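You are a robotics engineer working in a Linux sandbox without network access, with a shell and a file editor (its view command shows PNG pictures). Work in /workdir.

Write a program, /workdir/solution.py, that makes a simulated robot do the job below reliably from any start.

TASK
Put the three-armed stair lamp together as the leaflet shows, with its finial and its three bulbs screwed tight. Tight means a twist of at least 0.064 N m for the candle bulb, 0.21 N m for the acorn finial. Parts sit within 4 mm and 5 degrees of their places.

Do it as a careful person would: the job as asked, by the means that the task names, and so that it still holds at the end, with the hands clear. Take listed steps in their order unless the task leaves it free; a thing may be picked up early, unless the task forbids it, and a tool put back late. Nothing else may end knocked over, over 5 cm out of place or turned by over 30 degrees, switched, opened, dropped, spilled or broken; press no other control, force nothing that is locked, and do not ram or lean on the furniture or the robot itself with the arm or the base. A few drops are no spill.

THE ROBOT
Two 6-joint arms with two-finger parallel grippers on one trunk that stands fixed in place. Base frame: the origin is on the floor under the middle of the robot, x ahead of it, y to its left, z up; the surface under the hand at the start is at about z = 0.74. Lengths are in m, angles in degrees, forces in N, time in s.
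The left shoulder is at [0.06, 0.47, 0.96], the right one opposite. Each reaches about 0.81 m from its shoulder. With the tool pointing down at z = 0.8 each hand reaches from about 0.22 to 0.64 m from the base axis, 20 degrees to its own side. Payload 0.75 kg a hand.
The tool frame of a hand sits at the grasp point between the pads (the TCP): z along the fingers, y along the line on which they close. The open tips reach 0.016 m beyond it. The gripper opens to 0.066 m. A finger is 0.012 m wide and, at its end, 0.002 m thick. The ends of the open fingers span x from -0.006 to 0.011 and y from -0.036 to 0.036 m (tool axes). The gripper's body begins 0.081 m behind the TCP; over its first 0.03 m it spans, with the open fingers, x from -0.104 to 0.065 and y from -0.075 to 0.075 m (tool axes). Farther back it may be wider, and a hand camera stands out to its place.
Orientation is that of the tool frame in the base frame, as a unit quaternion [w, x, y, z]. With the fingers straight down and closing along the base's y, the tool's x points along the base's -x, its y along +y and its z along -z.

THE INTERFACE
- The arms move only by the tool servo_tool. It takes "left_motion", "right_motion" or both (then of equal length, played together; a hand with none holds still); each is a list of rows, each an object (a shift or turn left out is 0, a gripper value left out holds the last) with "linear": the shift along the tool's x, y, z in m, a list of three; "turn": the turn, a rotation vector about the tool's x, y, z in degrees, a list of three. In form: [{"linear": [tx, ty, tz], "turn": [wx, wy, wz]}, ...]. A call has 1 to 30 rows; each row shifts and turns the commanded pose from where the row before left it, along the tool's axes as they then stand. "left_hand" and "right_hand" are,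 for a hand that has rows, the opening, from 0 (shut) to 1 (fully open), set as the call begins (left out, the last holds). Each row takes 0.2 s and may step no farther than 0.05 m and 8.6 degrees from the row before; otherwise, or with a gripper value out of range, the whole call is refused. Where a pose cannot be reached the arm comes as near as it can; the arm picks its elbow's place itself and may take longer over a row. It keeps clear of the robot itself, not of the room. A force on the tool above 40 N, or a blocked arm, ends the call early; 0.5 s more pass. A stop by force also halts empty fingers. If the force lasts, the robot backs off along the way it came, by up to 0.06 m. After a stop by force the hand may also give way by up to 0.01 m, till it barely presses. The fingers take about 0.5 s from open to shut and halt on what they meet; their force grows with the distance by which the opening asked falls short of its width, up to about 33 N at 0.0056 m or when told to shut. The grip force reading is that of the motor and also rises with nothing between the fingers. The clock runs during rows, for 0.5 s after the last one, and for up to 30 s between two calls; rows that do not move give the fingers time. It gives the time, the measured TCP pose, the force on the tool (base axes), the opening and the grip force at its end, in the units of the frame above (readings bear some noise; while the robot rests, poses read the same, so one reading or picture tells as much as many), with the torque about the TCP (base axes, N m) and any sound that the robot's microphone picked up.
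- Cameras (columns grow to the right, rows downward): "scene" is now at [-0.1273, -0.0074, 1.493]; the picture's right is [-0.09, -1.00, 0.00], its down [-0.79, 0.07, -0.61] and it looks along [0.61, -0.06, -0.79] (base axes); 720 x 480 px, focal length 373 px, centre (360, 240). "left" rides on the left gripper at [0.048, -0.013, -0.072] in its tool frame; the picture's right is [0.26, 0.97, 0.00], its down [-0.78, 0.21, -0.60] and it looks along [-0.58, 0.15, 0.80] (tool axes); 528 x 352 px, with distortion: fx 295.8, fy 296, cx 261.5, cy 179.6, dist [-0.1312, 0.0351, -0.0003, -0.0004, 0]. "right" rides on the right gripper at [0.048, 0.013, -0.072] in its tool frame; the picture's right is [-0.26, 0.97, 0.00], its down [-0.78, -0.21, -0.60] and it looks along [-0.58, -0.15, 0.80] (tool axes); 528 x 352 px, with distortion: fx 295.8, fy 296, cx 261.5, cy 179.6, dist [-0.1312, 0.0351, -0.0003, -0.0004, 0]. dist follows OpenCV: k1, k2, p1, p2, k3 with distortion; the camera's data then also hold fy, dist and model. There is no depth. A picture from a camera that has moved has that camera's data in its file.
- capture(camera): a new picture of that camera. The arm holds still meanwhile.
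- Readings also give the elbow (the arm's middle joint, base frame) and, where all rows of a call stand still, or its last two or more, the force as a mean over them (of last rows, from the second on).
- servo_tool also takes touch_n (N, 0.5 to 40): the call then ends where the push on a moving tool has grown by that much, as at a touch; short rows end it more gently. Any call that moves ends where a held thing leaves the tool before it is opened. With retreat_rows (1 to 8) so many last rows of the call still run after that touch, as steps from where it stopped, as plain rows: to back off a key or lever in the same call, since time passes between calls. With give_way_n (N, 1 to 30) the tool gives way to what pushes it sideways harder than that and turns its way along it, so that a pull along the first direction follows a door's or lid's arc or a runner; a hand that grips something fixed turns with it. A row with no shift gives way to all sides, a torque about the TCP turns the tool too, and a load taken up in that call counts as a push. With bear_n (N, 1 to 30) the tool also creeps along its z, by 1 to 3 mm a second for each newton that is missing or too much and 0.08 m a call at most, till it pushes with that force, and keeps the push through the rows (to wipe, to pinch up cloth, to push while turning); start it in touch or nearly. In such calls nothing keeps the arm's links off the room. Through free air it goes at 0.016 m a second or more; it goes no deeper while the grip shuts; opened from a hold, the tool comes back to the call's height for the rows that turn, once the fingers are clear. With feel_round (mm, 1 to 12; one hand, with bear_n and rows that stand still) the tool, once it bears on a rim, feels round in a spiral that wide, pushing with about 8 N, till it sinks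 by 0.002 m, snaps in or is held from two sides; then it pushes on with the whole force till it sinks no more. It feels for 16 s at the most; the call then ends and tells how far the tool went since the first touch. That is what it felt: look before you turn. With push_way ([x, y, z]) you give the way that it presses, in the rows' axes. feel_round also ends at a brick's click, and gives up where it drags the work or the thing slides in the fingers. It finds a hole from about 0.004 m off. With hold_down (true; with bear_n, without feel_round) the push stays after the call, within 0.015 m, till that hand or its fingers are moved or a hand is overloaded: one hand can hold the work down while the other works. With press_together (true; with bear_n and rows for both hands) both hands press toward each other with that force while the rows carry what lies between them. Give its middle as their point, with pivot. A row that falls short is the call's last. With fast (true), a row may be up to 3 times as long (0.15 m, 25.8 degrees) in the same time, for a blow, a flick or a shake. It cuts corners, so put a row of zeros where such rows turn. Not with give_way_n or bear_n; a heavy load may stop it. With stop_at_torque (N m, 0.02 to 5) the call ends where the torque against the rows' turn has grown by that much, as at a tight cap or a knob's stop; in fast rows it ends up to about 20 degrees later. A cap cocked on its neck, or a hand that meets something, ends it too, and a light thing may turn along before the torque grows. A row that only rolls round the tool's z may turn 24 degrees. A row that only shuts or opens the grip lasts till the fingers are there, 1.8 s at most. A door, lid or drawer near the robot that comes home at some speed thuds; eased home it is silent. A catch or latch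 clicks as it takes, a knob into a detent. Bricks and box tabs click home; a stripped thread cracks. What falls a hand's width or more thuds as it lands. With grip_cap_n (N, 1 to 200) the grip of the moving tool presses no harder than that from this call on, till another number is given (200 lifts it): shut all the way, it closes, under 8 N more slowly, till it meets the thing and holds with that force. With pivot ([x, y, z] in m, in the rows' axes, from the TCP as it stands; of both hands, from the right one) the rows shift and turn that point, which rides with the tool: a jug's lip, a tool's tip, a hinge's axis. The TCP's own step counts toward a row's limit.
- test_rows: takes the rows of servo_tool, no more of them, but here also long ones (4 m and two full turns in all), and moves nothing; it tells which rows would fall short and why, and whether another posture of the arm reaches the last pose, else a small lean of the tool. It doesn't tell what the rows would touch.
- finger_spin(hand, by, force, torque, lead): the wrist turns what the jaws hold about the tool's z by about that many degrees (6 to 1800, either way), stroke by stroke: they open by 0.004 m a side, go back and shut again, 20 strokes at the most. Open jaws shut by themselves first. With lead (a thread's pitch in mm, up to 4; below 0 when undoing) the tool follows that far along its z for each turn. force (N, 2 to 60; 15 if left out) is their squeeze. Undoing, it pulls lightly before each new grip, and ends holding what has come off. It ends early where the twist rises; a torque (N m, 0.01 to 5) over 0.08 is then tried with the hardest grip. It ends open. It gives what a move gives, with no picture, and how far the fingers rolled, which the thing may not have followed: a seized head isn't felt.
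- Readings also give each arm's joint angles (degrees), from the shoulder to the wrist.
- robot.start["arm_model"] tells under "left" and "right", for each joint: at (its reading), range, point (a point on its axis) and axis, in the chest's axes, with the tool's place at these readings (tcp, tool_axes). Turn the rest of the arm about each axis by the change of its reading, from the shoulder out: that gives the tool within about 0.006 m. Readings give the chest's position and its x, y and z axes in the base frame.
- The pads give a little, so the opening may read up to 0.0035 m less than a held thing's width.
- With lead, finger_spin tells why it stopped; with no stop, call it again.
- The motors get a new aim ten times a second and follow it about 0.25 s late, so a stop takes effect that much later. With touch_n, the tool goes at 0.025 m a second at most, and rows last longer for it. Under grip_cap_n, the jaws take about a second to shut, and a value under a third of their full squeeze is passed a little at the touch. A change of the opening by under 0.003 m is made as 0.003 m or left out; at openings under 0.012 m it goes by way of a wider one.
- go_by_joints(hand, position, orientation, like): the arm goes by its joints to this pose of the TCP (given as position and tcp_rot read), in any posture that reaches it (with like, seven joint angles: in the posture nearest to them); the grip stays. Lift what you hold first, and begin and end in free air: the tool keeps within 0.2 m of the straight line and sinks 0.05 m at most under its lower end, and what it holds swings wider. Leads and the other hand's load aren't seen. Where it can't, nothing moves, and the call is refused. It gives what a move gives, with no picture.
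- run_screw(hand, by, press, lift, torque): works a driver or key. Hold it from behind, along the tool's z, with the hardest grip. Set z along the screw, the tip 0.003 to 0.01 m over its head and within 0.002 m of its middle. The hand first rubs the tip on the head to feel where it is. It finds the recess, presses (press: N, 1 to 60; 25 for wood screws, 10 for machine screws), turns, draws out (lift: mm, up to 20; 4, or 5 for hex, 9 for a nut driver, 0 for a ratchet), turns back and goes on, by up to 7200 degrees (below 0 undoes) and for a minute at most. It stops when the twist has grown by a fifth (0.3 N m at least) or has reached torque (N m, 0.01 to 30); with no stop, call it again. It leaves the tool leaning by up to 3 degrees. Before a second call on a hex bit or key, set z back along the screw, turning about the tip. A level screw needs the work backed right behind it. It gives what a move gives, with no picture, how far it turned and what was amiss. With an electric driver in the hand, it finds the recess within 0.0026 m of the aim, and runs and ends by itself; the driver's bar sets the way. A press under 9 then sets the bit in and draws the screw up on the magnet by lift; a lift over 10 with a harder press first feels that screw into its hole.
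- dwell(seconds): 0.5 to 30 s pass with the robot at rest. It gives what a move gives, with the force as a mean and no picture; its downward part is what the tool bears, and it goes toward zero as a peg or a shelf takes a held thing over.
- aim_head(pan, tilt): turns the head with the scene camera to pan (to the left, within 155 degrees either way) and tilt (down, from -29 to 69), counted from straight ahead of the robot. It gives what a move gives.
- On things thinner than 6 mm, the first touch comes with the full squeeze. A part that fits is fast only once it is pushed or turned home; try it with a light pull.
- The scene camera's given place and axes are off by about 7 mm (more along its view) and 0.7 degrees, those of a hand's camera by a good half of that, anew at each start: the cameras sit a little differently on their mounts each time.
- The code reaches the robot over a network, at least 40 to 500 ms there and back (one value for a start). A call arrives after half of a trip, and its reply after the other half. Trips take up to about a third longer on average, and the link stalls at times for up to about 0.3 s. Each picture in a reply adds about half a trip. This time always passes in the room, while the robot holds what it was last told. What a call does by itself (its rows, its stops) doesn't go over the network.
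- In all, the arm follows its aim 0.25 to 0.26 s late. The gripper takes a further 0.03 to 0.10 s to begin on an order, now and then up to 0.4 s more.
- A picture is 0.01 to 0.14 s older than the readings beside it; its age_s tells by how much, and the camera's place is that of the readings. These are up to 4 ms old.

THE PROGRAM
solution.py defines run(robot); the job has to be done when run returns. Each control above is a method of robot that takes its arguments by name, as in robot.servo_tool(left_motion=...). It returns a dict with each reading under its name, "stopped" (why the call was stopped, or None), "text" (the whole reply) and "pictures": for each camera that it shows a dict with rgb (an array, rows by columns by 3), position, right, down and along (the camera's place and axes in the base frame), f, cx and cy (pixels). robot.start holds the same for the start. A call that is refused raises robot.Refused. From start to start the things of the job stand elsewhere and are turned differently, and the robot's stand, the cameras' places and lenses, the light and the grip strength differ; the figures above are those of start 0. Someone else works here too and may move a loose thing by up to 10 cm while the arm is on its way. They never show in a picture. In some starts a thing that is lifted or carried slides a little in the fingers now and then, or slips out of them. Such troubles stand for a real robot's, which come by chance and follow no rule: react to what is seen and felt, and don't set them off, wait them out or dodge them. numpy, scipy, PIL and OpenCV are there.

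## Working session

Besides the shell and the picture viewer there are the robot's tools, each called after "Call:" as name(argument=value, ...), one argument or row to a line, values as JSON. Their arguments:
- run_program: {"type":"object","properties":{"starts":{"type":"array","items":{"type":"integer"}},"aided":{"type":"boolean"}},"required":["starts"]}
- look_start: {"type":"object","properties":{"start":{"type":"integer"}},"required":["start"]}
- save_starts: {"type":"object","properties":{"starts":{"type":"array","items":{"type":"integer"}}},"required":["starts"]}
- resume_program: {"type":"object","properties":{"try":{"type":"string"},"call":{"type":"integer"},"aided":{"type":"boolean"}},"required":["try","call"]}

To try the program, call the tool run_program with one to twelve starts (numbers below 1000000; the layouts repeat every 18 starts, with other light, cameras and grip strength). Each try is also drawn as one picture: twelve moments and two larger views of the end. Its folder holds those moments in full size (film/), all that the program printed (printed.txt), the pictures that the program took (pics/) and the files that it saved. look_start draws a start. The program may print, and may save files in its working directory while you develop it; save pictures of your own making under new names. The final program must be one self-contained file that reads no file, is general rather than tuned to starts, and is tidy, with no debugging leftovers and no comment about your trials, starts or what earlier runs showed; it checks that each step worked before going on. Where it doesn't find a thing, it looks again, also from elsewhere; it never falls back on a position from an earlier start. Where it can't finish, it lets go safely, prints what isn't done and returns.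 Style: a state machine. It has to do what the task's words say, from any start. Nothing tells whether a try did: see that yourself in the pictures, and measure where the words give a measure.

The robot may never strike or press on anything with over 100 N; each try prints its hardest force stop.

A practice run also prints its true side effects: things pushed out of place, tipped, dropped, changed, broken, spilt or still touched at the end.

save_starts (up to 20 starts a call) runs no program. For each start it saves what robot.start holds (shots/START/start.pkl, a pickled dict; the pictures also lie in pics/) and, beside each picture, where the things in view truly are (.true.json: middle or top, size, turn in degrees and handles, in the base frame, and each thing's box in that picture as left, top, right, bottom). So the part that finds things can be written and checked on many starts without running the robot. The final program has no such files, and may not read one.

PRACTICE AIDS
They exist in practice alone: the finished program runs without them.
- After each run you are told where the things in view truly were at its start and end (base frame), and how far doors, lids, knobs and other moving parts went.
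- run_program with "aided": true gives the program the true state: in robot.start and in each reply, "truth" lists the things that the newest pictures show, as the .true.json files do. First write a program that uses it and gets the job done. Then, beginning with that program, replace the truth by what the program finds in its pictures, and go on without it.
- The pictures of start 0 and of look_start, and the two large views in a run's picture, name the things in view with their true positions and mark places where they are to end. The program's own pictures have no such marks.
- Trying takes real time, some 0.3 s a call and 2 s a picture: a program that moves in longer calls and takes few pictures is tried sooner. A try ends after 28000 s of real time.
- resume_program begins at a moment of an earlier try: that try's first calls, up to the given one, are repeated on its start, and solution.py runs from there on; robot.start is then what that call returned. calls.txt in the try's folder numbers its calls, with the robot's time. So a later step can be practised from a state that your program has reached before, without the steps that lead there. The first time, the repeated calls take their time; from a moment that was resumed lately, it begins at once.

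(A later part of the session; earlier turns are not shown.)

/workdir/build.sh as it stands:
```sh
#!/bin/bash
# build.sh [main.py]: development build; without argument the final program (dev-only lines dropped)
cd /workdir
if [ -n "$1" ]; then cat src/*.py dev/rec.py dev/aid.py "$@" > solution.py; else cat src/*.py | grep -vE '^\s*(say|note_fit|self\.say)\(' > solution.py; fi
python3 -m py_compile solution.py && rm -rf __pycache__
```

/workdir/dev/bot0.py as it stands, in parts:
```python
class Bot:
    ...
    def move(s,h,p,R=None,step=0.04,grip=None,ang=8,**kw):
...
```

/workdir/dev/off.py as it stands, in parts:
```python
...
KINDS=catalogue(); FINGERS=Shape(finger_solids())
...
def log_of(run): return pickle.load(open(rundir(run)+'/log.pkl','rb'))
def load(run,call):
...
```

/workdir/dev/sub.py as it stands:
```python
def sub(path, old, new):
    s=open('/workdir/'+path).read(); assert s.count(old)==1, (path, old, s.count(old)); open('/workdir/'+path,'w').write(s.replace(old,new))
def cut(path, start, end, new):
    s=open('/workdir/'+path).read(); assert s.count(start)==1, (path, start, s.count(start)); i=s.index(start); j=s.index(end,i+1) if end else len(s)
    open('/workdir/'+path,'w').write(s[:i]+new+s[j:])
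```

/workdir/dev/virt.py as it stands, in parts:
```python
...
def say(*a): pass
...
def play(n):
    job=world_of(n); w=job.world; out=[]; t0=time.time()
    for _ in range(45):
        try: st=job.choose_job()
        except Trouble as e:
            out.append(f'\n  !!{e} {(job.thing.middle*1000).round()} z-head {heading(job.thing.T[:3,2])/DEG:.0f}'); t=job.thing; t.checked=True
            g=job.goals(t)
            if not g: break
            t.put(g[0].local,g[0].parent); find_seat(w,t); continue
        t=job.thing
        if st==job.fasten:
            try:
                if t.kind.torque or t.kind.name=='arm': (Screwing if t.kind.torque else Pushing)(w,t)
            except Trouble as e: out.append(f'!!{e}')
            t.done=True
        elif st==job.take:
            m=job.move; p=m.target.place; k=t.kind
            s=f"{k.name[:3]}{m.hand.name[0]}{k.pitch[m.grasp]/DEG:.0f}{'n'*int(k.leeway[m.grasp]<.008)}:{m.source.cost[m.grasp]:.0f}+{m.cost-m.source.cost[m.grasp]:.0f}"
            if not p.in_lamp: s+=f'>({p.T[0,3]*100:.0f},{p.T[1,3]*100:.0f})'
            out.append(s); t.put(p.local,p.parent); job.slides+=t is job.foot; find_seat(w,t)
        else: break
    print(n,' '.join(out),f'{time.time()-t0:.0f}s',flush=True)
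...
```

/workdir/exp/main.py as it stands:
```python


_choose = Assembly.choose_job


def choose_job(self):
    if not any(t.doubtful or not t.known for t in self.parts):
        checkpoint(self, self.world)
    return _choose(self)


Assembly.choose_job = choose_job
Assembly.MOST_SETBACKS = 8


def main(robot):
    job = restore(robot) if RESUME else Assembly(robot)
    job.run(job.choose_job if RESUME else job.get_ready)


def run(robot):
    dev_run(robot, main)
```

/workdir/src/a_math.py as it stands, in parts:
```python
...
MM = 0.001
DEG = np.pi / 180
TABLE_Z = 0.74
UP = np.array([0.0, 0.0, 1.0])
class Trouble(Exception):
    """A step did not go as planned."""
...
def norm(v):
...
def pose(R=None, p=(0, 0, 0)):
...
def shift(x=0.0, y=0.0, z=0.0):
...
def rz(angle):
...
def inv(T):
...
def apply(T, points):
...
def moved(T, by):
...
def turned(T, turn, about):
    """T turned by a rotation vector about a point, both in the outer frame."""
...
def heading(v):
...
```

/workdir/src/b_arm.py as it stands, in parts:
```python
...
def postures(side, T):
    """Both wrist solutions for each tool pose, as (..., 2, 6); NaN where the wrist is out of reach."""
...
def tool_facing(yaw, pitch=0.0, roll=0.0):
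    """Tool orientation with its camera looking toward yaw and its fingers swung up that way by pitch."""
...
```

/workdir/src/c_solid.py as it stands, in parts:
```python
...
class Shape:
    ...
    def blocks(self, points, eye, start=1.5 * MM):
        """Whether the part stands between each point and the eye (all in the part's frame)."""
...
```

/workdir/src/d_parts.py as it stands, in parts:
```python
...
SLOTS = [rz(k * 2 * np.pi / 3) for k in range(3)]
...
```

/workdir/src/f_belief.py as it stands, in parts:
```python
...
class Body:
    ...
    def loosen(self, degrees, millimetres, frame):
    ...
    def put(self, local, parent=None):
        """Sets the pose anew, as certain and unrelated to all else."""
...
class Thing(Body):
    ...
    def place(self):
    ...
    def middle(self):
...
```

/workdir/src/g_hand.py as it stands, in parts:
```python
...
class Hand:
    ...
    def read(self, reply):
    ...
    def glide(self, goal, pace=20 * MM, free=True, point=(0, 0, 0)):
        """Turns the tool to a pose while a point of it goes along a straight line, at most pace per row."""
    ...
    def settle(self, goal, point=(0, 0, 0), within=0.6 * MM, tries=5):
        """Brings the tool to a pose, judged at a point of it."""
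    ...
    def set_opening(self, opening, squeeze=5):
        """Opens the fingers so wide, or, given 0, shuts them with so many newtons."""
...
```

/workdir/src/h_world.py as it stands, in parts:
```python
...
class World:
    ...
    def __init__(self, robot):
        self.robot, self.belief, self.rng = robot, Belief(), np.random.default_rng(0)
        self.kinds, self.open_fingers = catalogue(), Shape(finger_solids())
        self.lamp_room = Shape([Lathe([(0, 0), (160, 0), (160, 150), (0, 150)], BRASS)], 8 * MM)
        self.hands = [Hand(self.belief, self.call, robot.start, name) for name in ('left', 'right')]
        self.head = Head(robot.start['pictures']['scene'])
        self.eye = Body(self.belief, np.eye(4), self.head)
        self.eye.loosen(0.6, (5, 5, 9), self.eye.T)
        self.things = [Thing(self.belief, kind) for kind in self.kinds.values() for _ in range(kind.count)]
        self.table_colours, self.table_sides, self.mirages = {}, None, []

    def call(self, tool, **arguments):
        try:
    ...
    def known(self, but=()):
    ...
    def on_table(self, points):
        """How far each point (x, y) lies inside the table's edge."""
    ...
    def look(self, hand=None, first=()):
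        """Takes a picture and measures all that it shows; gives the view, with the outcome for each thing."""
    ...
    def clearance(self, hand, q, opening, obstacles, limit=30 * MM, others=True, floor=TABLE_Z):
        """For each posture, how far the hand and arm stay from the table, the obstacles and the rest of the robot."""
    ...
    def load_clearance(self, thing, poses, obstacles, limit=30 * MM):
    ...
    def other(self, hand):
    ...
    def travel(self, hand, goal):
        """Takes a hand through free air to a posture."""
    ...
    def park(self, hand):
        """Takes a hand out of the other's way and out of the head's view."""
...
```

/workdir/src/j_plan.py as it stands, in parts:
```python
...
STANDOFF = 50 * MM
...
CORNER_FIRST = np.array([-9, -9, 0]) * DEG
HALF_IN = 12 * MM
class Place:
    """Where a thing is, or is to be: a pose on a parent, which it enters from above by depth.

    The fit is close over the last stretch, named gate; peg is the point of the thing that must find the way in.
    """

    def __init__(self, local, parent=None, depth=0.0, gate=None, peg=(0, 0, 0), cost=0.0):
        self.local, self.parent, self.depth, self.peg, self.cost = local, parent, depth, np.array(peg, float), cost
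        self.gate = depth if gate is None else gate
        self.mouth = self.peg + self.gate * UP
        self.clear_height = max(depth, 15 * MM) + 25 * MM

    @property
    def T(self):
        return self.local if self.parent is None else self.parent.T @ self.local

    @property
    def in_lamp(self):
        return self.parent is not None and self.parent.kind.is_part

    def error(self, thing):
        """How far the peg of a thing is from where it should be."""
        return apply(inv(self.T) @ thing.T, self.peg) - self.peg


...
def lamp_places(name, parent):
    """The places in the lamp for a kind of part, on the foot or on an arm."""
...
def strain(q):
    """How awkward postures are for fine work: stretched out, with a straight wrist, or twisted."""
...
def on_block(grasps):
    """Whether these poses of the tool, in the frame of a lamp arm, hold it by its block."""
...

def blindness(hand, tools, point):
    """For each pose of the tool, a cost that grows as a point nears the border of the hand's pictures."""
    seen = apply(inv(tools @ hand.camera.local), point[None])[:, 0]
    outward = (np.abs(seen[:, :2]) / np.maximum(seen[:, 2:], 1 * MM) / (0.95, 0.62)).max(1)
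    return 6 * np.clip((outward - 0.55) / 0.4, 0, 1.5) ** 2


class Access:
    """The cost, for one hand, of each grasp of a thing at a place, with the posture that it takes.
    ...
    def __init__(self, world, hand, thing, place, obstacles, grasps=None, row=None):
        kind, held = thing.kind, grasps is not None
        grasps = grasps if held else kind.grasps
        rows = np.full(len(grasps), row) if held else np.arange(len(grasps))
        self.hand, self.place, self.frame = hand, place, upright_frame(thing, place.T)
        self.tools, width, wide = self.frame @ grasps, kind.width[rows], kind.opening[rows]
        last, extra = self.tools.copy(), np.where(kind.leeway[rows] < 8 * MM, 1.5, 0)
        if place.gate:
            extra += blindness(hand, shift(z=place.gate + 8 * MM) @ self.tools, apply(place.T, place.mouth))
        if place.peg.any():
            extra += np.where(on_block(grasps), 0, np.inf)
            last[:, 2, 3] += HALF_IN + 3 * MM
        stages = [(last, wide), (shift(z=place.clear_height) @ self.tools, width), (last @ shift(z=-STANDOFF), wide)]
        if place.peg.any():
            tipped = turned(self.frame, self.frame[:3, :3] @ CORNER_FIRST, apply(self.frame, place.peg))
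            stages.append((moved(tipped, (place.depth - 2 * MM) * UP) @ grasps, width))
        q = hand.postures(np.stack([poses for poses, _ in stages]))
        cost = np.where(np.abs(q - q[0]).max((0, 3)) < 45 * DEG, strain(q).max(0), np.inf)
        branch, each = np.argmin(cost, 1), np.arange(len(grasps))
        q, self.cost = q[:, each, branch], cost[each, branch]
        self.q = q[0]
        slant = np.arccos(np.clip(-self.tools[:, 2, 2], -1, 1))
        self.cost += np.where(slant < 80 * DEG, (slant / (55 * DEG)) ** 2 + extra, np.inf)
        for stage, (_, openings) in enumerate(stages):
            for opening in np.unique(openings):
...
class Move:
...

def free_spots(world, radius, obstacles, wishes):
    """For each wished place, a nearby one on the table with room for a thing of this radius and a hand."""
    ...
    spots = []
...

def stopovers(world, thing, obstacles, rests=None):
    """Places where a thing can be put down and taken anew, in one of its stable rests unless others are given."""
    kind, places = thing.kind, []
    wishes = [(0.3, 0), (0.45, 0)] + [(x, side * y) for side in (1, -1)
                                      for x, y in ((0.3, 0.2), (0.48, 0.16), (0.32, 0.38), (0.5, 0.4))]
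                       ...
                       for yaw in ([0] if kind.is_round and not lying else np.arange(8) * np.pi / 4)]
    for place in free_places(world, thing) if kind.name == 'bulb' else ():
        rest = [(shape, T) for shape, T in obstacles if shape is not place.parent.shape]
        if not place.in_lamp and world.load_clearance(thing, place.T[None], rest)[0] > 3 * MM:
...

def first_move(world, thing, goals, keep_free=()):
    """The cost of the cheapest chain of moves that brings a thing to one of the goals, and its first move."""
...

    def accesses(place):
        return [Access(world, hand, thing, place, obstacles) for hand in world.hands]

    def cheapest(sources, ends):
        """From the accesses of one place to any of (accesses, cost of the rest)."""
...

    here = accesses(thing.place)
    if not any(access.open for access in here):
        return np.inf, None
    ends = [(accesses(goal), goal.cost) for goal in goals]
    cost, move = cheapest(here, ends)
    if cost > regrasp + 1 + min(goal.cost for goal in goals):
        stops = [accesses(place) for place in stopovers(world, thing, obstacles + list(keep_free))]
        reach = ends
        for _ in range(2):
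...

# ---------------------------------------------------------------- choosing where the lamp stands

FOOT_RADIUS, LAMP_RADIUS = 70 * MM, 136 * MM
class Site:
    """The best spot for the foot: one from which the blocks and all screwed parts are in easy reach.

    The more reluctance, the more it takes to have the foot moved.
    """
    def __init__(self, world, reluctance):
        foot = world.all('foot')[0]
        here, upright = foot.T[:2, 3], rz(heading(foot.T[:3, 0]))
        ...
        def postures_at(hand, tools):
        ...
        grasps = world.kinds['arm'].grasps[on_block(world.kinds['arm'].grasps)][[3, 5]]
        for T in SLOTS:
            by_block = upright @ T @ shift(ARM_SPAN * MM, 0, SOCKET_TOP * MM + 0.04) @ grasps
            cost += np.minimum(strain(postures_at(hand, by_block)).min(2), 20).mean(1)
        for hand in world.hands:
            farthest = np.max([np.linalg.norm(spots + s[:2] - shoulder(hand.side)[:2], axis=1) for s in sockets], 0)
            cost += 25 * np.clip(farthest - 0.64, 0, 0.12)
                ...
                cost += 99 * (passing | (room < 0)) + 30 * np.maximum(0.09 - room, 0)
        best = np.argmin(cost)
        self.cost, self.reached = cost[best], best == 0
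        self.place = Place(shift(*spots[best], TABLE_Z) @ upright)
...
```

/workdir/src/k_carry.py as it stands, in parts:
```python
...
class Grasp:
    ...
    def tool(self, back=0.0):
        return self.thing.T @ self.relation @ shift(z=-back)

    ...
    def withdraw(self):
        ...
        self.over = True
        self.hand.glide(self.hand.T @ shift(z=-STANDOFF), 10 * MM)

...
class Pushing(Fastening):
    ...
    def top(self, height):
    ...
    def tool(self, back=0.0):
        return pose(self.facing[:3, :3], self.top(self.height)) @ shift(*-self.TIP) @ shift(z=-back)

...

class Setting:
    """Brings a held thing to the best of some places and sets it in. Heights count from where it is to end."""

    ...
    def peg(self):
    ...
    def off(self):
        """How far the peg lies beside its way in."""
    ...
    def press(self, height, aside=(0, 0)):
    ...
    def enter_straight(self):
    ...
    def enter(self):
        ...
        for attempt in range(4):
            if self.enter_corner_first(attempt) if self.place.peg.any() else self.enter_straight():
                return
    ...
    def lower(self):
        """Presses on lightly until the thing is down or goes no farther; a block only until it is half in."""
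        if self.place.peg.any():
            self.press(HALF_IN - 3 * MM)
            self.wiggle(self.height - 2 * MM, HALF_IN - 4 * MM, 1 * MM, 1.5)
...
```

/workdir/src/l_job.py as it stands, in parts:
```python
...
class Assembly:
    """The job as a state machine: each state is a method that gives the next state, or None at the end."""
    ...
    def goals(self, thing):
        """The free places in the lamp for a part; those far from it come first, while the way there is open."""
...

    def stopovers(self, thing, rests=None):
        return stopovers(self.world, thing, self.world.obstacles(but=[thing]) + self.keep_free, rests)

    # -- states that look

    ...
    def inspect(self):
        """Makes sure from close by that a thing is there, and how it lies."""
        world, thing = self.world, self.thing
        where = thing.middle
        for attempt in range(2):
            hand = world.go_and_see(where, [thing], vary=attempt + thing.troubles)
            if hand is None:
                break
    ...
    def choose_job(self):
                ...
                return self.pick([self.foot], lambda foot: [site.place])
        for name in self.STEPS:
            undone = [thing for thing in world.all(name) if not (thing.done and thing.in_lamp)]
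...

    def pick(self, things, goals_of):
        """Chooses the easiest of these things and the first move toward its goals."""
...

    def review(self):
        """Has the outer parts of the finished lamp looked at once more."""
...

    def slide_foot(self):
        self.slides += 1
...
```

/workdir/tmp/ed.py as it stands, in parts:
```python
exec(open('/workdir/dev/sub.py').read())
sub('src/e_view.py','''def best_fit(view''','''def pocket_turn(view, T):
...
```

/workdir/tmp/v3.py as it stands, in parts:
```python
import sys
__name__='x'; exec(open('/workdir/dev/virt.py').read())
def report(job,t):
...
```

```bash
cd /workdir && rm -f tmp/a.png && python3 - <<'E'
import json,cv2,numpy as np
ims=[]
for n,nm in ((11,'candle bulb'),(14,'candle bulb'),(16,'candle bulb')):
    t=json.load(open(f'shots/{n}/pics/000_scene.true.json')); t=t['things'] if isinstance(t,dict) else t
    a=max((x for x in t if x['name']==nm),key=lambda x:(x['centre'][0])); print(a)
    im=cv2.imread(f'shots/{n}/pics/000_scene.png')
    b=a['box']; cx,cy=(b[0]+b[2])//2,(b[1]+b[3])//2
    c=im[max(cy-60,0):cy+60,max(cx-70,0):cx+70]
    c=cv2.resize(c,(420,360),interpolation=cv2.INTER_CUBIC); cv2.putText(c,str(n),(5,25),0,0.9,(0,0,255),2); ims.append(c)
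cv2.imwrite('tmp/a.png',np.hstack(ims))
E
python3 - <<'E'
exec(open('/workdir/dev/off.py').read())
for run in ('012_start32','018_start47'):
    L=log_of(run); ns=[n for n in L.get('notes',[]) if n[0]=='look']
    if ns:
        for i,name,T,o in ns[min(len(ns)-1,25)][4]:
            if name=='bulb': print(run,(apply(T,KINDS['bulb'].shape.centre)/MM).round(),round(heading(T[:3,2])/DEG))
E
```

```text
{'name': 'candle bulb', 'centre': [0.735, -0.26, 0.753], 'size': [0.027, 0.027, 0.074], 'yaw': 132.0, 'tilt': 86, 'foot_top_z': [0.733, 0.774]}
012_start32 [ 719. -294.  754.] -168
012_start32 [317.  62. 754.] 34
012_start32 [ 336. -332.  754.] 1
018_start47 [ 738. -262.  753.] -130
018_start47 [488. -20. 753.] -3
018_start47 [462. -68. 753.] 1Traceback (most recent call last):
  File "<stdin>", line 7, in <module>
KeyError: 'box'
```

View /workdir/tmp/a.png

```text
The path /workdir/tmp/a.png does not exist. Please provide a valid path.
```

```bash
cd /workdir && python3 - <<'E'
exec(open('/workdir/dev/off.py').read())
for n,c,h in ((11,(.735,-.26),-130),(14,(.72,-.294),-168)):
    f=f'/workdir/tmp/lay_{n}.pkl'; Ts=pickle.load(open(f,'rb')); k=KINDS['bulb']
    for i,T in enumerate(Ts):
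        if T is not None and norm(apply(T,k.shape.centre)[:2]-c)<.02: Ts[i]=shift(*c,TABLE_Z)@rz(h*DEG-heading(k.rests[0][:3,2]))@k.rests[0]; print('set',n)
    pickle.dump(Ts,open(f,'wb'))
E
python3 - <<'E'
exec(open('/workdir/dev/sub.py').read())
sub('src/j_plan.py','''def free_spots(world, radius''','''def easiest(world, thing, place, obstacles):
    """The access of the hand that takes a thing at a place more easily."""
    return min((Access(world, hand, thing, place, obstacles) for hand in world.hands), key=lambda a: a.cost[a.best])


def free_spots(world, radius''')
cut('src/j_plan.py',"def first_move(world","    def cheapest(",'''def first_move(world, thing, goals, keep_free=(), to_come=()):
    """The cost of the cheapest chain of moves that brings a thing to one of the goals, and its first move.

    A thing is not put down where things to come would bar the way to it.
    """
    regrasp = 7.0
    obstacles = world.obstacles(but=[thing])

    def accesses(place, more=to_come):
        return [Access(world, hand, thing, place, obstacles + list(more)) for hand in world.hands]

''')
sub('src/j_plan.py',"here = accesses(thing.place)","here = accesses(thing.place, ())")
sub('src/j_plan.py',"""    ends = [(accesses(goal), goal.cost) for goal in goals]
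""","""    ends = [(accesses(goal), goal.cost) for goal in goals]
    if thing.kind.name == 'arm' and to_come:
        by_block = on_block(thing.kind.grasps)
        ends = [(end, cost + min(2 * regrasp, *(access.cost[by_block].min() for access in end))) for end, cost in ends]
""")
cut('src/j_plan.py',"    The more reluctance","        foot = world.all",'''    The more reluctance, the more it takes to have the foot moved; a former choice is kept unless it is much worse.
    """

    def __init__(self, world, reluctance, former=None):
''')
cut('src/j_plan.py',"        best = np.argmin(cost)\n        self.cost, self.reached",None,'''        if former:
            cost -= 3 * (np.linalg.norm(spots - former.place.T[:2, 3], axis=1) < 5 * MM)
        best = np.argmin(cost)
        self.cost, self.reached = cost[best], best == 0
        self.place = Place(shift(*spots[best], TABLE_Z) @ upright)
        self.keep_free = [(world.lamp_room, self.place.T)] + [(foot.shape, shift(*spot, TABLE_Z))
                                                               for spot in track[:, best]]
        self.lamp = [(foot.shape, self.place.T)]
        for name in ('arm', 'cover', 'column', 'finial'):
            self.lamp += [(world.kinds[name].shape, self.place.T @ place.local) for place in lamp_places(name, None)]
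        self.lamp += [(world.kinds['bulb'].shape, T @ lamp_places('bulb', None)[0].local) for _, T in self.lamp[1:4]]
        lasting = world.obstacles(but=[foot, *blocking]) + self.lamp
        self.in_the_way = [thing for thing, blocks in blocking.items()
                           if blocks[best] or not easiest(world, thing, thing.place, lasting).open]
''')
E
grep -n "keep_free" src/*.py
```

```text
set 11
set 14
src/j_plan.py:199:def first_move(world, thing, goals, keep_free=(), to_come=()):
src/j_plan.py:225:        stops = [accesses(place) for place in stopovers(world, thing, obstacles + list(keep_free))]
src/j_plan.py:289:        self.keep_free = [(world.lamp_room, self.place.T)] + [(foot.shape, shift(*spot, TABLE_Z))
src/l_job.py:17:        self.keep_free, self.sweep_points = [], []
src/l_job.py:59:        return stopovers(self.world, thing, self.world.obstacles(but=[thing]) + self.keep_free, rests)
src/l_job.py:152:        self.keep_free = []
src/l_job.py:156:            self.keep_free = site.keep_free
src/l_job.py:171:        plans = [(*first_move(self.world, thing, goals_of(thing), self.keep_free), thing) for thing in things]
```

```bash
cd /workdir && python3 - <<'E'
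exec(open('/workdir/dev/sub.py').read())
sub('src/h_world.py',"""        self.table_colours, self.table_sides, self.mirages = {}, None, []
""","""        self.table_colours, self.table_sides, self.mirages = {}, None, []
        self.reserved, self.to_come = [], []
""")
sub('src/j_plan.py','''def stopovers(world, thing, obstacles, rests=None):
    """Places where a thing can be put down and taken anew, in one of its stable rests unless others are given."""
    kind, places = thing.kind, []
''','''def stopovers(world, thing, rests=None):
    """Places where a thing can be put down and taken anew, in one of its stable rests unless others are given."""
    kind, places, obstacles = thing.kind, [], world.obstacles(but=[thing]) + world.reserved
''')
cut('src/j_plan.py',"def first_move(world","    def cheapest(",'''def first_move(world, thing, goals):
    """The cost of the cheapest chain of moves that brings a thing to one of the goals, and its first move.

    A thing is not put down where what is still to come would bar the way to it.
    """
    regrasp = 7.0
    obstacles = world.obstacles(but=[thing])

    def accesses(place):
        to_come = world.to_come if place in goals + stops and thing.kind.name != 'foot' else []
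        return [Access(world, hand, thing, place, obstacles + to_come) for hand in world.hands]

''')
cut('src/j_plan.py',"    def accesses(place):","    def cheapest(",'''    def accesses(place, to_come=world.to_come * (thing.kind.name != 'foot')):
        return [Access(world, hand, thing, place, obstacles + to_come) for hand in world.hands]

''')
sub('src/j_plan.py',"here = accesses(thing.place, ())","here = accesses(thing.place, [])")
sub('src/j_plan.py',"if thing.kind.name == 'arm' and to_come:","if thing.kind.name == 'arm' and world.to_come:")
sub('src/j_plan.py',"stopovers(world, thing, obstacles + list(keep_free))","stopovers(world, thing)")
sub('src/j_plan.py',"""        self.keep_free = [(world.lamp_room, self.place.T)] + [(foot.shape, shift(*spot, TABLE_Z))
                                                               for spot in track[:, best]]""","""        self.room = [(world.free_room, self.place.T)] + [(foot.shape, shift(*spot, TABLE_Z)) for spot in track[:, best]]""")
sub('src/h_world.py',"self.lamp_room","self.free_room")
sub('src/j_plan.py','''# ---------------------------------------------------------------- choosing where the lamp stands
''','''def blockers(world, thing):
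    """The loose parts that keep the hands from a thing."""
    loose = [other for other in world.known(but=[thing]) if other.is_loose]
    access = easiest(world, thing, thing.place, world.obstacles(but=[thing, *loose]))
    return [other for other in loose if access.open
            and np.isinf(Access(world, access.hand, thing, thing.place, [(other.shape, other.T)]).cost[access.best])]


# ---------------------------------------------------------------- choosing where the lamp stands
''')
sub('src/f_belief.py','''    @property
    def doubtful(self):''','''    @property
    def is_loose(self):
        return self.kind.is_part and self.kind.name != 'foot' and not self.in_lamp

    @property
    def doubtful(self):''')
sub('src/k_carry.py','''class Setting:
''','''class Rake:
    """A push over the table with the fingertips, which brings a thing that no grasp reaches to where one does."""

    STROKE, OPENING, TIP = 70 * MM, 16 * MM, np.array([3, 0, 16]) * MM

    def __init__(self, world, thing):
        self.world, self.thing, self.obstacles = world, thing, world.obstacles(but=[thing])
        options = []
        for way in rz(np.arange(12) * np.pi / 6)[:, :3, 0]:
            track = np.array([moved(thing.T, part * self.STROKE * way + 3 * MM * UP) for part in (0.3, 0.6, 1, 1.4)])
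            if world.load_clearance(thing, track, self.obstacles).min() > 0 and world.on_table(track[-1, :2, 3]) > 0.06:
                then = easiest(world, thing, Place(moved(thing.T, self.STROKE * way)), self.obstacles + world.to_come)
                options += [(cost + min(then.cost[then.best], 20) + world.rng.uniform(0, min(thing.troubles, 4)), *rest)
                            for hand in world.hands for lead in (12 * MM, 30 * MM)
                            for cost, *rest in [self.stroke(hand, way, lead)]]
        cost, self.hand, self.q, self.path, self.way = min(options, key=lambda o: o[0], default=[np.inf] * 5)
        if not np.isfinite(cost):
            raise Trouble(f'there is no way to move the {thing.kind.name}')

    def stroke(self, hand, way, lead):
        """The best stroke that begins so far behind the thing: its cost, the hand, its first posture, path and way."""
        thing = self.thing
        behind = ((apply(thing.T, thing.shape.skin) - thing.middle) @ way).min()
        edge = np.r_[thing.middle[:2], TABLE_Z + 8 * MM] + behind * way
        start, end = edge - lead * way, edge + self.STROKE * way
        facings = tool_facing(*np.mgrid[0:360:22.5, -60:61:15].reshape(2, -1) * DEG) @ shift(*-self.TIP)
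        paths = np.array([shift(*tip) @ facings for tip in (start + STANDOFF * UP, start, end, end - 15 * MM * way)])
        q = hand.postures(paths)[:, :, 0]
        cost = np.where(np.abs(q - q[0]).max((0, 2)) < 45 * DEG, strain(q).max(0), np.inf)
        cost += 4 * np.abs(facings[:, :3, 1] @ way) + 4 * (1 + facings[:, 2, 2])
        for stage in range(3):
            live = np.flatnonzero(np.isfinite(cost))
            obstacles = self.obstacles + [(thing.shape, thing.T)] * (stage < 2)
            cost[live[self.world.clearance(hand, q[stage, live], self.OPENING, obstacles, others=False) < 2 * MM]] = np.inf
        best = np.argmin(cost)
        return cost[best], hand, q[0, best], paths[:, best], way

    def push(self):
        world, hand, thing = self.world, self.hand, self.thing
        say('rake', thing.kind.name, hand.name, self.way, self.q / DEG)
        world.park(world.other(hand))
        hand.set_opening(self.OPENING)
        world.travel(hand, self.q)
        world.look(hand, [thing])
        hand.glide(self.path[1], 6 * MM)
        hand.settle(self.path[1], self.TIP, 1.5 * MM, 2)
        thing.checked = False
        thing.put(moved(thing.T, self.STROKE * self.way))
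        thing.loosen(10, 10, thing.level_frame)
        for goal in (*self.path[2:], moved(self.path[3], STANDOFF * UP)):
            hand.glide(goal, 4 * MM, free=False)


class Setting:
''')
sub('src/l_job.py',"self.keep_free, self.sweep_points = [], []","self.site, self.sweep_points = None, []")
cut('src/l_job.py',"    def stopovers(self, thing, rests=None):","    # -- states that look",'''    def stopovers(self, thing, rests=None):
        return stopovers(self.world, thing, rests)

''')
cut('src/l_job.py',"        self.keep_free = []\n","        for name in self.STEPS:",'''        world.reserved, world.to_come = [], []
        if not any(thing.in_lamp for thing in self.parts):
            site = self.site = Site(world, 4 * 2 ** self.slides, self.site)
            say('site', site.place.T[:2, 3] / MM, 'cost', site.cost, site.reached, [t.kind.name for t in site.in_the_way])
            world.reserved, world.to_come = site.room, site.lamp
            if site.in_the_way:
                return self.pick(site.in_the_way, self.stopovers)
            if not site.reached:
                return self.pick([self.foot], lambda foot: [site.place])
            world.to_come = []
''')
cut('src/l_job.py',"    def pick(self, things, goals_of):","    def review(self):",'''    def plan(self, things, goals_of):
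        """Chooses the easiest of these things and the first move toward its goals; tells whether there is one."""
        plans = [(*first_move(self.world, thing, goals_of(thing)), thing) for thing in things]
        cost, self.move, self.thing = min(plans, key=lambda plan: plan[0] + 3 * plan[2].troubles)
        return np.isfinite(cost)

    def pick(self, things, goals_of):
        return self.take if self.plan(things, goals_of) else self.make_room

    def make_room(self):
        """Has a part moved that keeps the hands from a thing; failing that, the thing is to be raked."""
        thing, in_the_way = self.thing, blockers(self.world, self.thing)
        self.world.reserved = self.world.reserved + [(self.world.free_room, shift(*thing.middle[:2], TABLE_Z))]
        if in_the_way and self.plan(in_the_way, self.stopovers):
            return self.take
        self.thing = thing
        return self.rake

''')
sub('src/l_job.py','''    def slide_foot(self):''','''    def rake(self):
        thing = self.thing
        thing.checked = False
        if thing is self.foot or thing.seat or thing.troubles > 8:
            raise Trouble(f'there is no way to move the {thing.kind.name}')
        thing.troubles += 1
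        Rake(self.world, thing).push()
        return self.choose_job

    def slide_foot(self):''')
sub('dev/virt.py',"""        try: st=job.choose_job()
""","""        try:
            st=job.choose_job()
            if st==job.make_room: out.append('ROOM'); st=st()
            if st==job.rake:
                t=job.thing; r=Rake(w,t); out.append(f'RAKE {t.kind.name} {(t.middle*1000).round()} {r.hand.name} {r.way.round(1)}'); t.put(moved(t.T,r.STROKE*r.way)); t.troubles+=1; continue
""")
E
(python3 dev/virt.py 0 1 2 3 4 5 6 7 8 > tmp/v1.txt 2>&1 & python3 dev/virt.py 9 10 11 12 13 14 15 16 17 > tmp/v2.txt 2>&1; wait); cat tmp/v1.txt tmp/v2.txt | sed -E 's/ (sha|cov|col)[lr]-?[0-9]+:[0-3]\+[0-3]( |$)/ /g; s/ (sha|cov|col)[lr]-?[0-9]+:[0-3]\+[0-3]( |$)/ /g; s/ (arm|bul|fin)[lr]-?[0-9]+:[0-3]\+[0-3] / . /g;s/ (arm|bul|fin)[lr]-?[0-9]+:[0-3]\+[0-3] / . /g'
```

```text
0 covl0:0+0>(36,32) bulr82:1+1>(50,-13) fool30:0+0>(33,7) . . . . . . bulr-98:2+1>(29,-17) . 15s
1 covl0:0+0>(62,48) foor30:0+0>(33,5) . . arml-25:0+7 finr45:4+1 . bulr-90:1+1>(39,-5) . bulr-90:1+1>(38,-5) . 17s
2 bulr-90:1+1>(40,-31) bulr-98:1+1>(52,-36) arml-30:0+0>(43,62) fool30:0+1>(34,9) . arml-30n:4+4 arml20n:4+4 finr90:0+0>(35,-20) . . bulr-75:1+4 . shar30:1+0>(50,3) 22s
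3 covr30:0+1>(54,-20) foor30:0+0>(35,9) . . . . . bulr-112:1+1>(50,-6) . bulr90:1+1>(57,-18) . shar22:0+0>(51,-1) 16s
4 bulr-52:2+1>(44,-22) fool30:0+1>(33,9) . . . . . . . 8s
5 covr30:0+0>(52,-8) arml-22:0+1>(63,46) fool30:0+1>(34,14) . . arml20n:5+4 . . . bulr-98:2+1>(34,-14) . shar22:0+0>(50,-1) 21s
6 covl0:0+0>(38,34) finr68:1+1>(53,-12) bulr-90:1+1>(38,-46) foor30:0+0>(34,9) . . arml-52:0+0>(46,2) arml20n:5+4 . . bulr-75:4+3 bulr-52:9+2 34s
7 covl30:1+0>(68,20) arml0:0+8>(68,10) fool-30:0+1>(39,21) . . ROOM 
  !!there is no way to move the arm [675.  55. 760.] z-head 138 finr52:3+1>(34,12) . . . . shar-52:2+5 16s
8 bulr-90:2+1>(51,-14) fool-30:0+0>(32,11) . . arml-60:0+0>(44,26) arml20n:7+3 . . bulr68:1+10 ROOM shar-22:0+0>(50,-2) bulr112:2+3>(28,-15) . shar7:0+0>(30,-9) 19s
9 covr0:0+0>(52,-23) fool30:0+1>(33,9) . . arml-25:1+4 . . . . 7s
10 covl30:1+1>(36,-14) finl-90:0+0>(36,38) fool30:0+1>(38,15) . . . finl-60:6+2 . . bulr-90:2+1>(39,-9) . shar7:0+0>(38,-8) shar-52:2+4 13s
11 colr30:0+0>(58,-8) covl0:0+0>(32,43) bulr68:1+1>(29,-32) arml-22:0+1>(39,52) ROOM RAKE bulb [ 735. -260.  754.] right [-0.5  0.9  0. ] fool-30:0+0>(36,15) . arml20n:4+4 arml-25n:5+6 . . bulr82:1+1>(34,-2) . ROOM shar0:0+0>(33,-22) . 32s
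12 ROOM shar0:0+0>(44,-42) bulr-112:1+1>(48,-16) foor30:0+0>(32,8) . . ROOM RAKE arm [428. 544. 771.] left [-1.  0.  0.] ROOM RAKE arm [358. 544. 771.] left [0.5 0.9 0. ] ROOM RAKE arm [393. 605. 771.] left [-1.  0.  0.] ROOM RAKE arm [323. 605. 771.] left [ 0.5 -0.9  0. ] ROOM RAKE arm [358. 544. 771.] left [0.5 0.9 0. ] ROOM RAKE arm [393. 605. 771.] left [1. 0. 0.] ROOM RAKE arm [463. 605. 771.] left [-0. -1.  0.] ROOM RAKE arm [463. 535. 771.] left [-1.  0.  0.] ROOM RAKE arm [393. 535. 771.] left [-1.  0.  0.] ROOM RAKE arm [323. 535. 771.] left [0. 1. 0.] ROOM RAKE arm [323. 605. 771.] left [ 0.5 -0.9  0. ] ROOM RAKE arm [358. 544. 771.] left [1. 0. 0.] ROOM RAKE arm [428. 544. 771.] left [-0.9  0.5  0. ] ROOM RAKE arm [367. 579. 771.] left [1. 0. 0.] ROOM RAKE arm [437. 579. 771.] left [0.9 0.5 0. ] ROOM RAKE arm [498. 614. 771.] left [-1.  0.  0.] ROOM RAKE arm [428. 614. 771.] left [-1.  0.  0.] ROOM RAKE arm [358. 614. 771.] left [-0. -1.  0.] ROOM RAKE arm [358. 544. 771.] left [-0.5 -0.9  0. ] ROOM RAKE arm [323. 483. 771.] left [0. 1. 0.] ROOM RAKE arm [323. 553. 771.] left [-0. -1.  0.] ROOM RAKE arm [323. 483. 771.] left [0.5 0.9 0. ] ROOM RAKE arm [358. 544. 771.] left [0.5 0.9 0. ] ROOM RAKE arm [393. 605. 771.] left [-0.9 -0.5  0. ] ROOM RAKE arm [332. 570. 771.] left [-0. -1.  0.] ROOM RAKE arm [332. 500. 771.] left [0. 1. 0.] ROOM RAKE arm [332. 570. 771.] left [0.9 0.5 0. ] ROOM RAKE arm [393. 605. 771.] left [-1.  0.  0.] ROOM RAKE arm [323. 605. 771.] left [-0. -1.  0.] ROOM RAKE arm [323. 535. 771.] left [0.5 0.9 0. ] ROOM RAKE arm [358. 595. 771.] left [-0. -1.  0.] ROOM RAKE arm [358. 525. 771.] left [-0.5 -0.9  0. ] ROOM RAKE arm [323. 465. 771.] left [0. 1. 0.] ROOM RAKE arm [323. 535. 771.] left [0. 1. 0.] ROOM RAKE arm [323. 605. 771.] left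 [-0. -1.  0.] ROOM RAKE arm [323. 535. 771.] left [0. 1. 0.] ROOM RAKE arm [323. 605. 771.] left [-0. -1.  0.] ROOM RAKE arm [323. 535. 771.] left [0. 1. 0.] 94s
13 shar7:0+0>(56,-22) covr30:0+0>(68,-28) arml-30:0+0>(36,64) fool30:0+1>(35,11) . . arml20n:4+4 . . . . shar-52:1+5 17s
14 covl0:0+0>(32,54) bull-90:1+1>(43,37) arml-60:0+0>(54,56) foor30:0+0>(37,12) . . arml20n:4+4 . . . bull-38:6+1 shar-60:3+4 24s
15 covl-7:0+0>(28,37) arml-68:4+1>(32,62) foor30:0+0>(32,11) . . arml-60:0+0>(34,55) arml20n:4+4 finr98:1+1>(28,-20) . . bulr60:1+7 bulr-98:1+1>(43,-5) bull68:3+8 29s
16 colr15:0+0>(36,-22) covl30:1+0>(63,12) finr82:1+0>(42,-12) foor30:0+0>(34,12) . . arml-25:0+5 . . . bulr-90:1+1>(35,-2) . 17s
17 covr15:0+0>(52,-23) coll0:0+0>(33,36) arml-22:0+1>(39,47) arml-38:1+1>(69,40) foor30:0+0>(34,8) . arml20n:4+3 arml-52:0+1>(39,46) arml20n:4+4 . . . bulr75:1+9 31s
```

```bash
cd /workdir && cat > tmp/v3.py <<'E'
import sys
__name__='x'; exec(open('/workdir/dev/virt.py').read())
def report(job,t):
    w=job.world; ob=w.obstacles(but=[t])
    print('thing',t.kind.name,(t.middle*1000).round(),'foot',job.foot.T[:2,3],heading(job.foot.T[:3,0])/DEG)
    for name,p in [('here',t.place)]+[('goal',g) for g in job.goals(t)]:
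        for h in w.hands:
            for o in (ob,[]):
                a=Access(w,h,t,p,o); ok=np.isfinite(a.cost)
                print(name,(p.T[:3,3]*1000).round(),h.name,'obst' if o else 'free',ok.sum(),round(a.cost.min(),1),sorted(set((t.kind.pitch[ok]/DEG).round().astype(int).tolist()))) if ok.any() or o else None
            if name=='goal': print((h.postures(p.T@t.kind.grasps[-16:-8])[:,0]/DEG).round())
def mr(self):
    if self.thing.kind.name=='arm': report(self,self.thing); sys.exit()
    return _mr(self)
_mr=Assembly.make_room; Assembly.make_room=mr
for n in map(int,sys.argv[1:]): play(n)
E
(python3 tmp/v3.py 12 > tmp/v1.txt 2>&1 & python3 tmp/v3.py 7 > tmp/v2.txt 2>&1; wait); cat tmp/v1.txt tmp/v2.txt | cut -c1-200
```

```text
thing arm [428. 544. 771.] foot [0.32 0.08] -155.00000000000003
here [401. 522. 803.] left obst 205 0.0 [-60, -52, -45, -38, -35, -30, -25, -22, -15, -7, 0, 5, 10, 15, 20, 25]
here [401. 522. 803.] left free 210 0.0 [-60, -52, -45, -38, -35, -30, -25, -22, -15, -7, 0, 5, 10, 15, 20, 25]
here [401. 522. 803.] right obst 0 inf []
goal [409.  18. 857.] left obst 0 inf []
[[  55.   38.   77.    2.   70. -161.]
 [  54.   41.   71.    3.   77. -162.]
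 [  53.   45.   64.    5.   85. -163.]
 [  53.   49.   57.    6.   93. -163.]
 [  52.   54.   49.    7.  101. -163.]
 [  52.   56.   45.    7.  102.   17.]
 [  52.   63.   34.    9.  112.   18.]
 [  51.   nan   nan   nan   nan   nan]]
goal [409.  18. 857.] right obst 0 inf []
[[ 61.  nan  nan  nan  nan  nan]
 [ 60.  nan  nan  nan  nan  nan]
 [ 58.  68.  19.  15.  92. -87.]
 [ 56.  67.  22.  20.  90. -89.]
 [ 54.  67.  23.  25.  90. -91.]
 [ 54.  67.  24.  25.  90.  89.]
 [ 52.  68.  24.  30.  90.  87.]
 [ 51.  69.  24.  35.  90.  85.]]
thing arm [675.  55. 760.] foot [0.39 0.21] 81.0
here [679.  98. 779.] left obst 24 5.5 [0]
here [679.  98. 779.] left free 24 5.5 [0]
here [679.  98. 779.] right obst 0 inf []
goal [475. 141. 857.] left obst 4 2.9 [-30, -25]
goal [475. 141. 857.] left free 4 0.2 [-30, -25]
[[ 38.  30.  92.  -0.  64. 179.]
 [ 38.  33.  86.  -0.  71. 179.]
 [ 38.  36.  81.  -0.  78. 179.]
 [ 38.  40.  75.  -0.  85. 179.]
 [ 38.  44.  69.  -0.  92. 179.]
 [ 38.  46.  66.  -0.  93.  -1.]
 [ 38.  50.  60.  -0. 100.  -1.]
 [ 38.  55.  52.  -0. 108.  -1.]]
goal [475. 141. 857.] right obst 0 inf []
[[61. nan nan nan nan nan]
 [60. nan nan nan nan nan]
 [59. nan nan nan nan nan]
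 [57. nan nan nan nan nan]
 [56. nan nan nan nan nan]
 [55. nan nan nan nan nan]
 [54. nan nan nan nan nan]
 [53. nan nan nan nan nan]]
```

```bash
cd /workdir && python3 - <<'E'
exec(open('/workdir/dev/sub.py').read())
sub('src/j_plan.py','''def blindness(''','''def backed(grasps, distance):
    """Grasps drawn back from the thing: along the fingers, or from a block toward its top."""
    drawn = grasps.copy()
    drawn[..., :3, 3] += distance * np.where(on_block(grasps)[..., None], UP, -grasps[..., :3, 2])
    return drawn


def blindness(''')
sub('src/j_plan.py','''        last, extra = self.tools.copy(), np.where(kind.leeway[rows] < 8 * MM, 1.5, 0)
''','''        last, extra = self.frame, np.where(kind.leeway[rows] < 8 * MM, 1.5, 0)
''')
cut('src/j_plan.py',"            last[:, 2, 3] += HALF_IN","        q = hand.postures(np.stack","""        stages = [(shift(z=place.clear_height) @ self.tools, width)]
        if place.snug:
            stages.append((self.frame @ place.tipped @ grasps, width))
            last = moved(last, (HALF_IN + 3 * MM) * UP)
        stages[:0] = [(last @ grasps, wide), (last @ backed(grasps, STANDOFF), wide)]
""")
sub('src/j_plan.py','''    def error(self, thing):''','''    @property
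    def snug(self):
        """Whether it is a pocket of the hub, which a block has to enter corner first."""
        return self.peg.any() and self.depth > HALF_IN

    @property
    def tipped(self):
        """The pose, in the place's frame, in which a block begins to enter."""
        return moved(turned(np.eye(4), CORNER_FIRST, self.peg), (self.depth - 2 * MM) * UP)

    def error(self, thing):''')
sub('src/j_plan.py',"if kind.name == 'bulb' else ():\n        rest =","if kind.name in ('arm', 'bulb') else ():\n        rest =")
cut('src/j_plan.py',"        for T in SLOTS:\n            by_block","        for hand in world.hands:\n            farthest","""        for place in lamp_places('arm', None):
            stages = [postures_at(hand, upright @ place.local @ T @ grasps) for T in (shift(z=0.065), place.tipped)]
            cost += np.minimum(strain(np.array(stages)).max(0).min(2), 20).mean(1)
""")
sub('src/k_carry.py',"return self.thing.T @ self.relation @ shift(z=-back)","return self.thing.T @ backed(self.relation, back)\n\n    def drawn_back(self, tool, distance):\n        return tool @ inv(self.relation) @ backed(self.relation, distance)")
sub('src/k_carry.py',"self.hand.glide(self.hand.T @ shift(z=-STANDOFF), 10 * MM)","self.hand.glide(self.drawn_back(self.hand.T, STANDOFF), 10 * MM)")
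sub('src/k_carry.py',"return pose(self.facing[:3, :3], self.top(self.height)) @ shift(*-self.TIP) @ shift(z=-back)","return pose(self.facing[:3, :3], self.top(self.height + back)) @ shift(*-self.TIP)")
sub('src/k_carry.py',"if self.place.peg.any() else self.enter_straight()","if self.place.snug else self.enter_straight()")
sub('src/k_carry.py',"""        if self.place.peg.any():
            self.press(HALF_IN""","""        if self.place.snug:
            self.press(HALF_IN""")
sub('src/l_job.py',"""        thing = self.thing
        thing.checked = False
        if thing is self.foot or thing.seat or thing.troubles > 8:
            raise""","""        world, thing = self.world, self.thing
        thing.checked = False
        obstacles = world.obstacles(but=[thing])
        if thing is self.foot or thing.seat or easiest(world, thing, thing.place, obstacles).open:
            raise""")
sub('src/l_job.py',"Rake(self.world, thing).push()","Rake(world, thing).push()")
sub('dev/virt.py',"t=job.thing; r=Rake(w,t);","t=job.thing\n                if easiest(w,t,t.place,w.obstacles(but=[t])).open: raise Trouble('no chain '+t.kind.name)\n                r=Rake(w,t);")
sub('dev/virt.py',"s+=f'>({p.T[0,3]*100:.0f},{p.T[1,3]*100:.0f})'","s+=f'>({p.T[0,3]*100:.0f},{p.T[1,3]*100:.0f})' if p.parent is None else '>H'")
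E
cat > dev/virtall.sh <<'E'
cd /workdir; (python3 dev/virt.py 0 1 2 3 4 5 6 7 8 > tmp/v1.txt 2>&1 & python3 dev/virt.py 9 10 11 12 13 14 15 16 17 > tmp/v2.txt 2>&1; wait); cat tmp/v1.txt tmp/v2.txt | sed -E 's/ (sha|cov|col)[lr]-?[0-9]+:[0-3]\+[0-3]( |$)/ /g; s/ (sha|cov|col)[lr]-?[0-9]+:[0-3]\+[0-3]( |$)/ /g; s/ (arm|bul|fin)[lr]-?[0-9]+:[0-3]\+[0-3] / . /g;s/ (arm|bul|fin)[lr]-?[0-9]+:[0-3]\+[0-3] / . /g; s/:[0-3]\+[0-3]>/>/g' | cut -c1-420
E
bash dev/virtall.sh
```

```text
0 covl0>(36,32) bulr82>(50,-13) fool30>(33,7) . . . . . . bulr-98>(29,-17) . 15s
1 covl0>(62,48) foor30>(33,6) . . . finr45:4+1 . bulr-90>(39,-4) . bulr-90>(39,-4) . 17s
2 arml5>H bulr-90>(40,-31) bulr-98>(52,-36) fool30>(34,9) . . arml-25n:4+6 finr90>(35,-20) . . bulr-75:1+4 . shar30>(50,3) 21s
3 covr30>(54,-20) foor30>(35,9) . . . . . bulr-112>(50,-6) . bulr90>(57,-18) . shar22>(51,-1) 14s
4 coll22>(30,-11) bulr-52>H fool30>(37,12) . . . . . . . shar-60:4+5 10s
5 covr30>(52,-8) arml5>H fool30>(34,14) . . . . . . bulr-98>(34,-14) . shar22>(50,-1) 15s
6 arml5>H covl0>(32,50) finr68>(29,-12) foor30>(34,13) . . arml-52>(45,-1) arml20n:5+4 . . bulr-75:4+3 bulr-90>(36,-10) . shar0>(39,-5) 30s
7 arml-25>H covl30>(68,20) fool-30>(39,21) . . . finr52>(34,12) . . . . shar-52:2+5 10s
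8 bulr-90>(51,-14) fool-30>(33,11) . . arml-60>(45,26) arml20n:6+3 . . bulr68:1+10 ROOM shar22>(68,-30) bulr112>(31,-15) . shar22>(30,-11) 19s
9 covr0>(52,-23) fool30>(34,10) . . . . . . . shar-52:1+4 7s
10 covl30>(36,-14) finl-90>(36,38) fool30>(38,15) . . . finl-60:6+2 . . bulr-90>(39,-9) . shar7>(38,-8) shar-52:2+4 13s
11 colr22>(58,-9) covl22>(60,12) arml-25>H ROOM RAKE bulb [ 735. -260.  754.] right [-0.5  0.9  0. ] fool-30>(33,19) . . arml25n:6+3 colr45:1+5 . . bulr-90>(35,1) . ROOM shar15>(47,-1) bulr-38:4+1 25s
12 ROOM shar0>(44,-42) bulr-112>(48,-16) foor30>(32,8) . . arml-25:2+5 . . . bulr82>(28,-13) . shar0>(29,-9) 12s
13 shar7>(56,-22) arml5>H covr30>(68,-28) fool30>(35,11) . . . . . . . shar-52:1+5 13s
14 bull-90>(41,36) foor30>(33,6) . . arml-60>(43,56) arml20n:4+4 . . . bull-52:5+1 14s
15 covl-7>(28,37) arml-68:4+1>(32,62) foor30>(32,11) . . arml-60>(34,55) arml20n:4+4 finr98>(28,-20) . . bulr60:1+7 bulr-98>(43,-5) bull68:3+8 28s
16 colr15>(36,-22) covl30>(63,12) finr82>(42,-12) foor30>(34,12) . . . . . . bulr-90>(35,-2) . 17s
17 covr15>(52,-23) coll0>(33,32) arml-30>H foor30>(34,5) . . arml-25:0+5 . . . bulr75:1+9 19s
```

```bash
cd /workdir
./build.sh exp/main.py
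```

```text
(no output)
```

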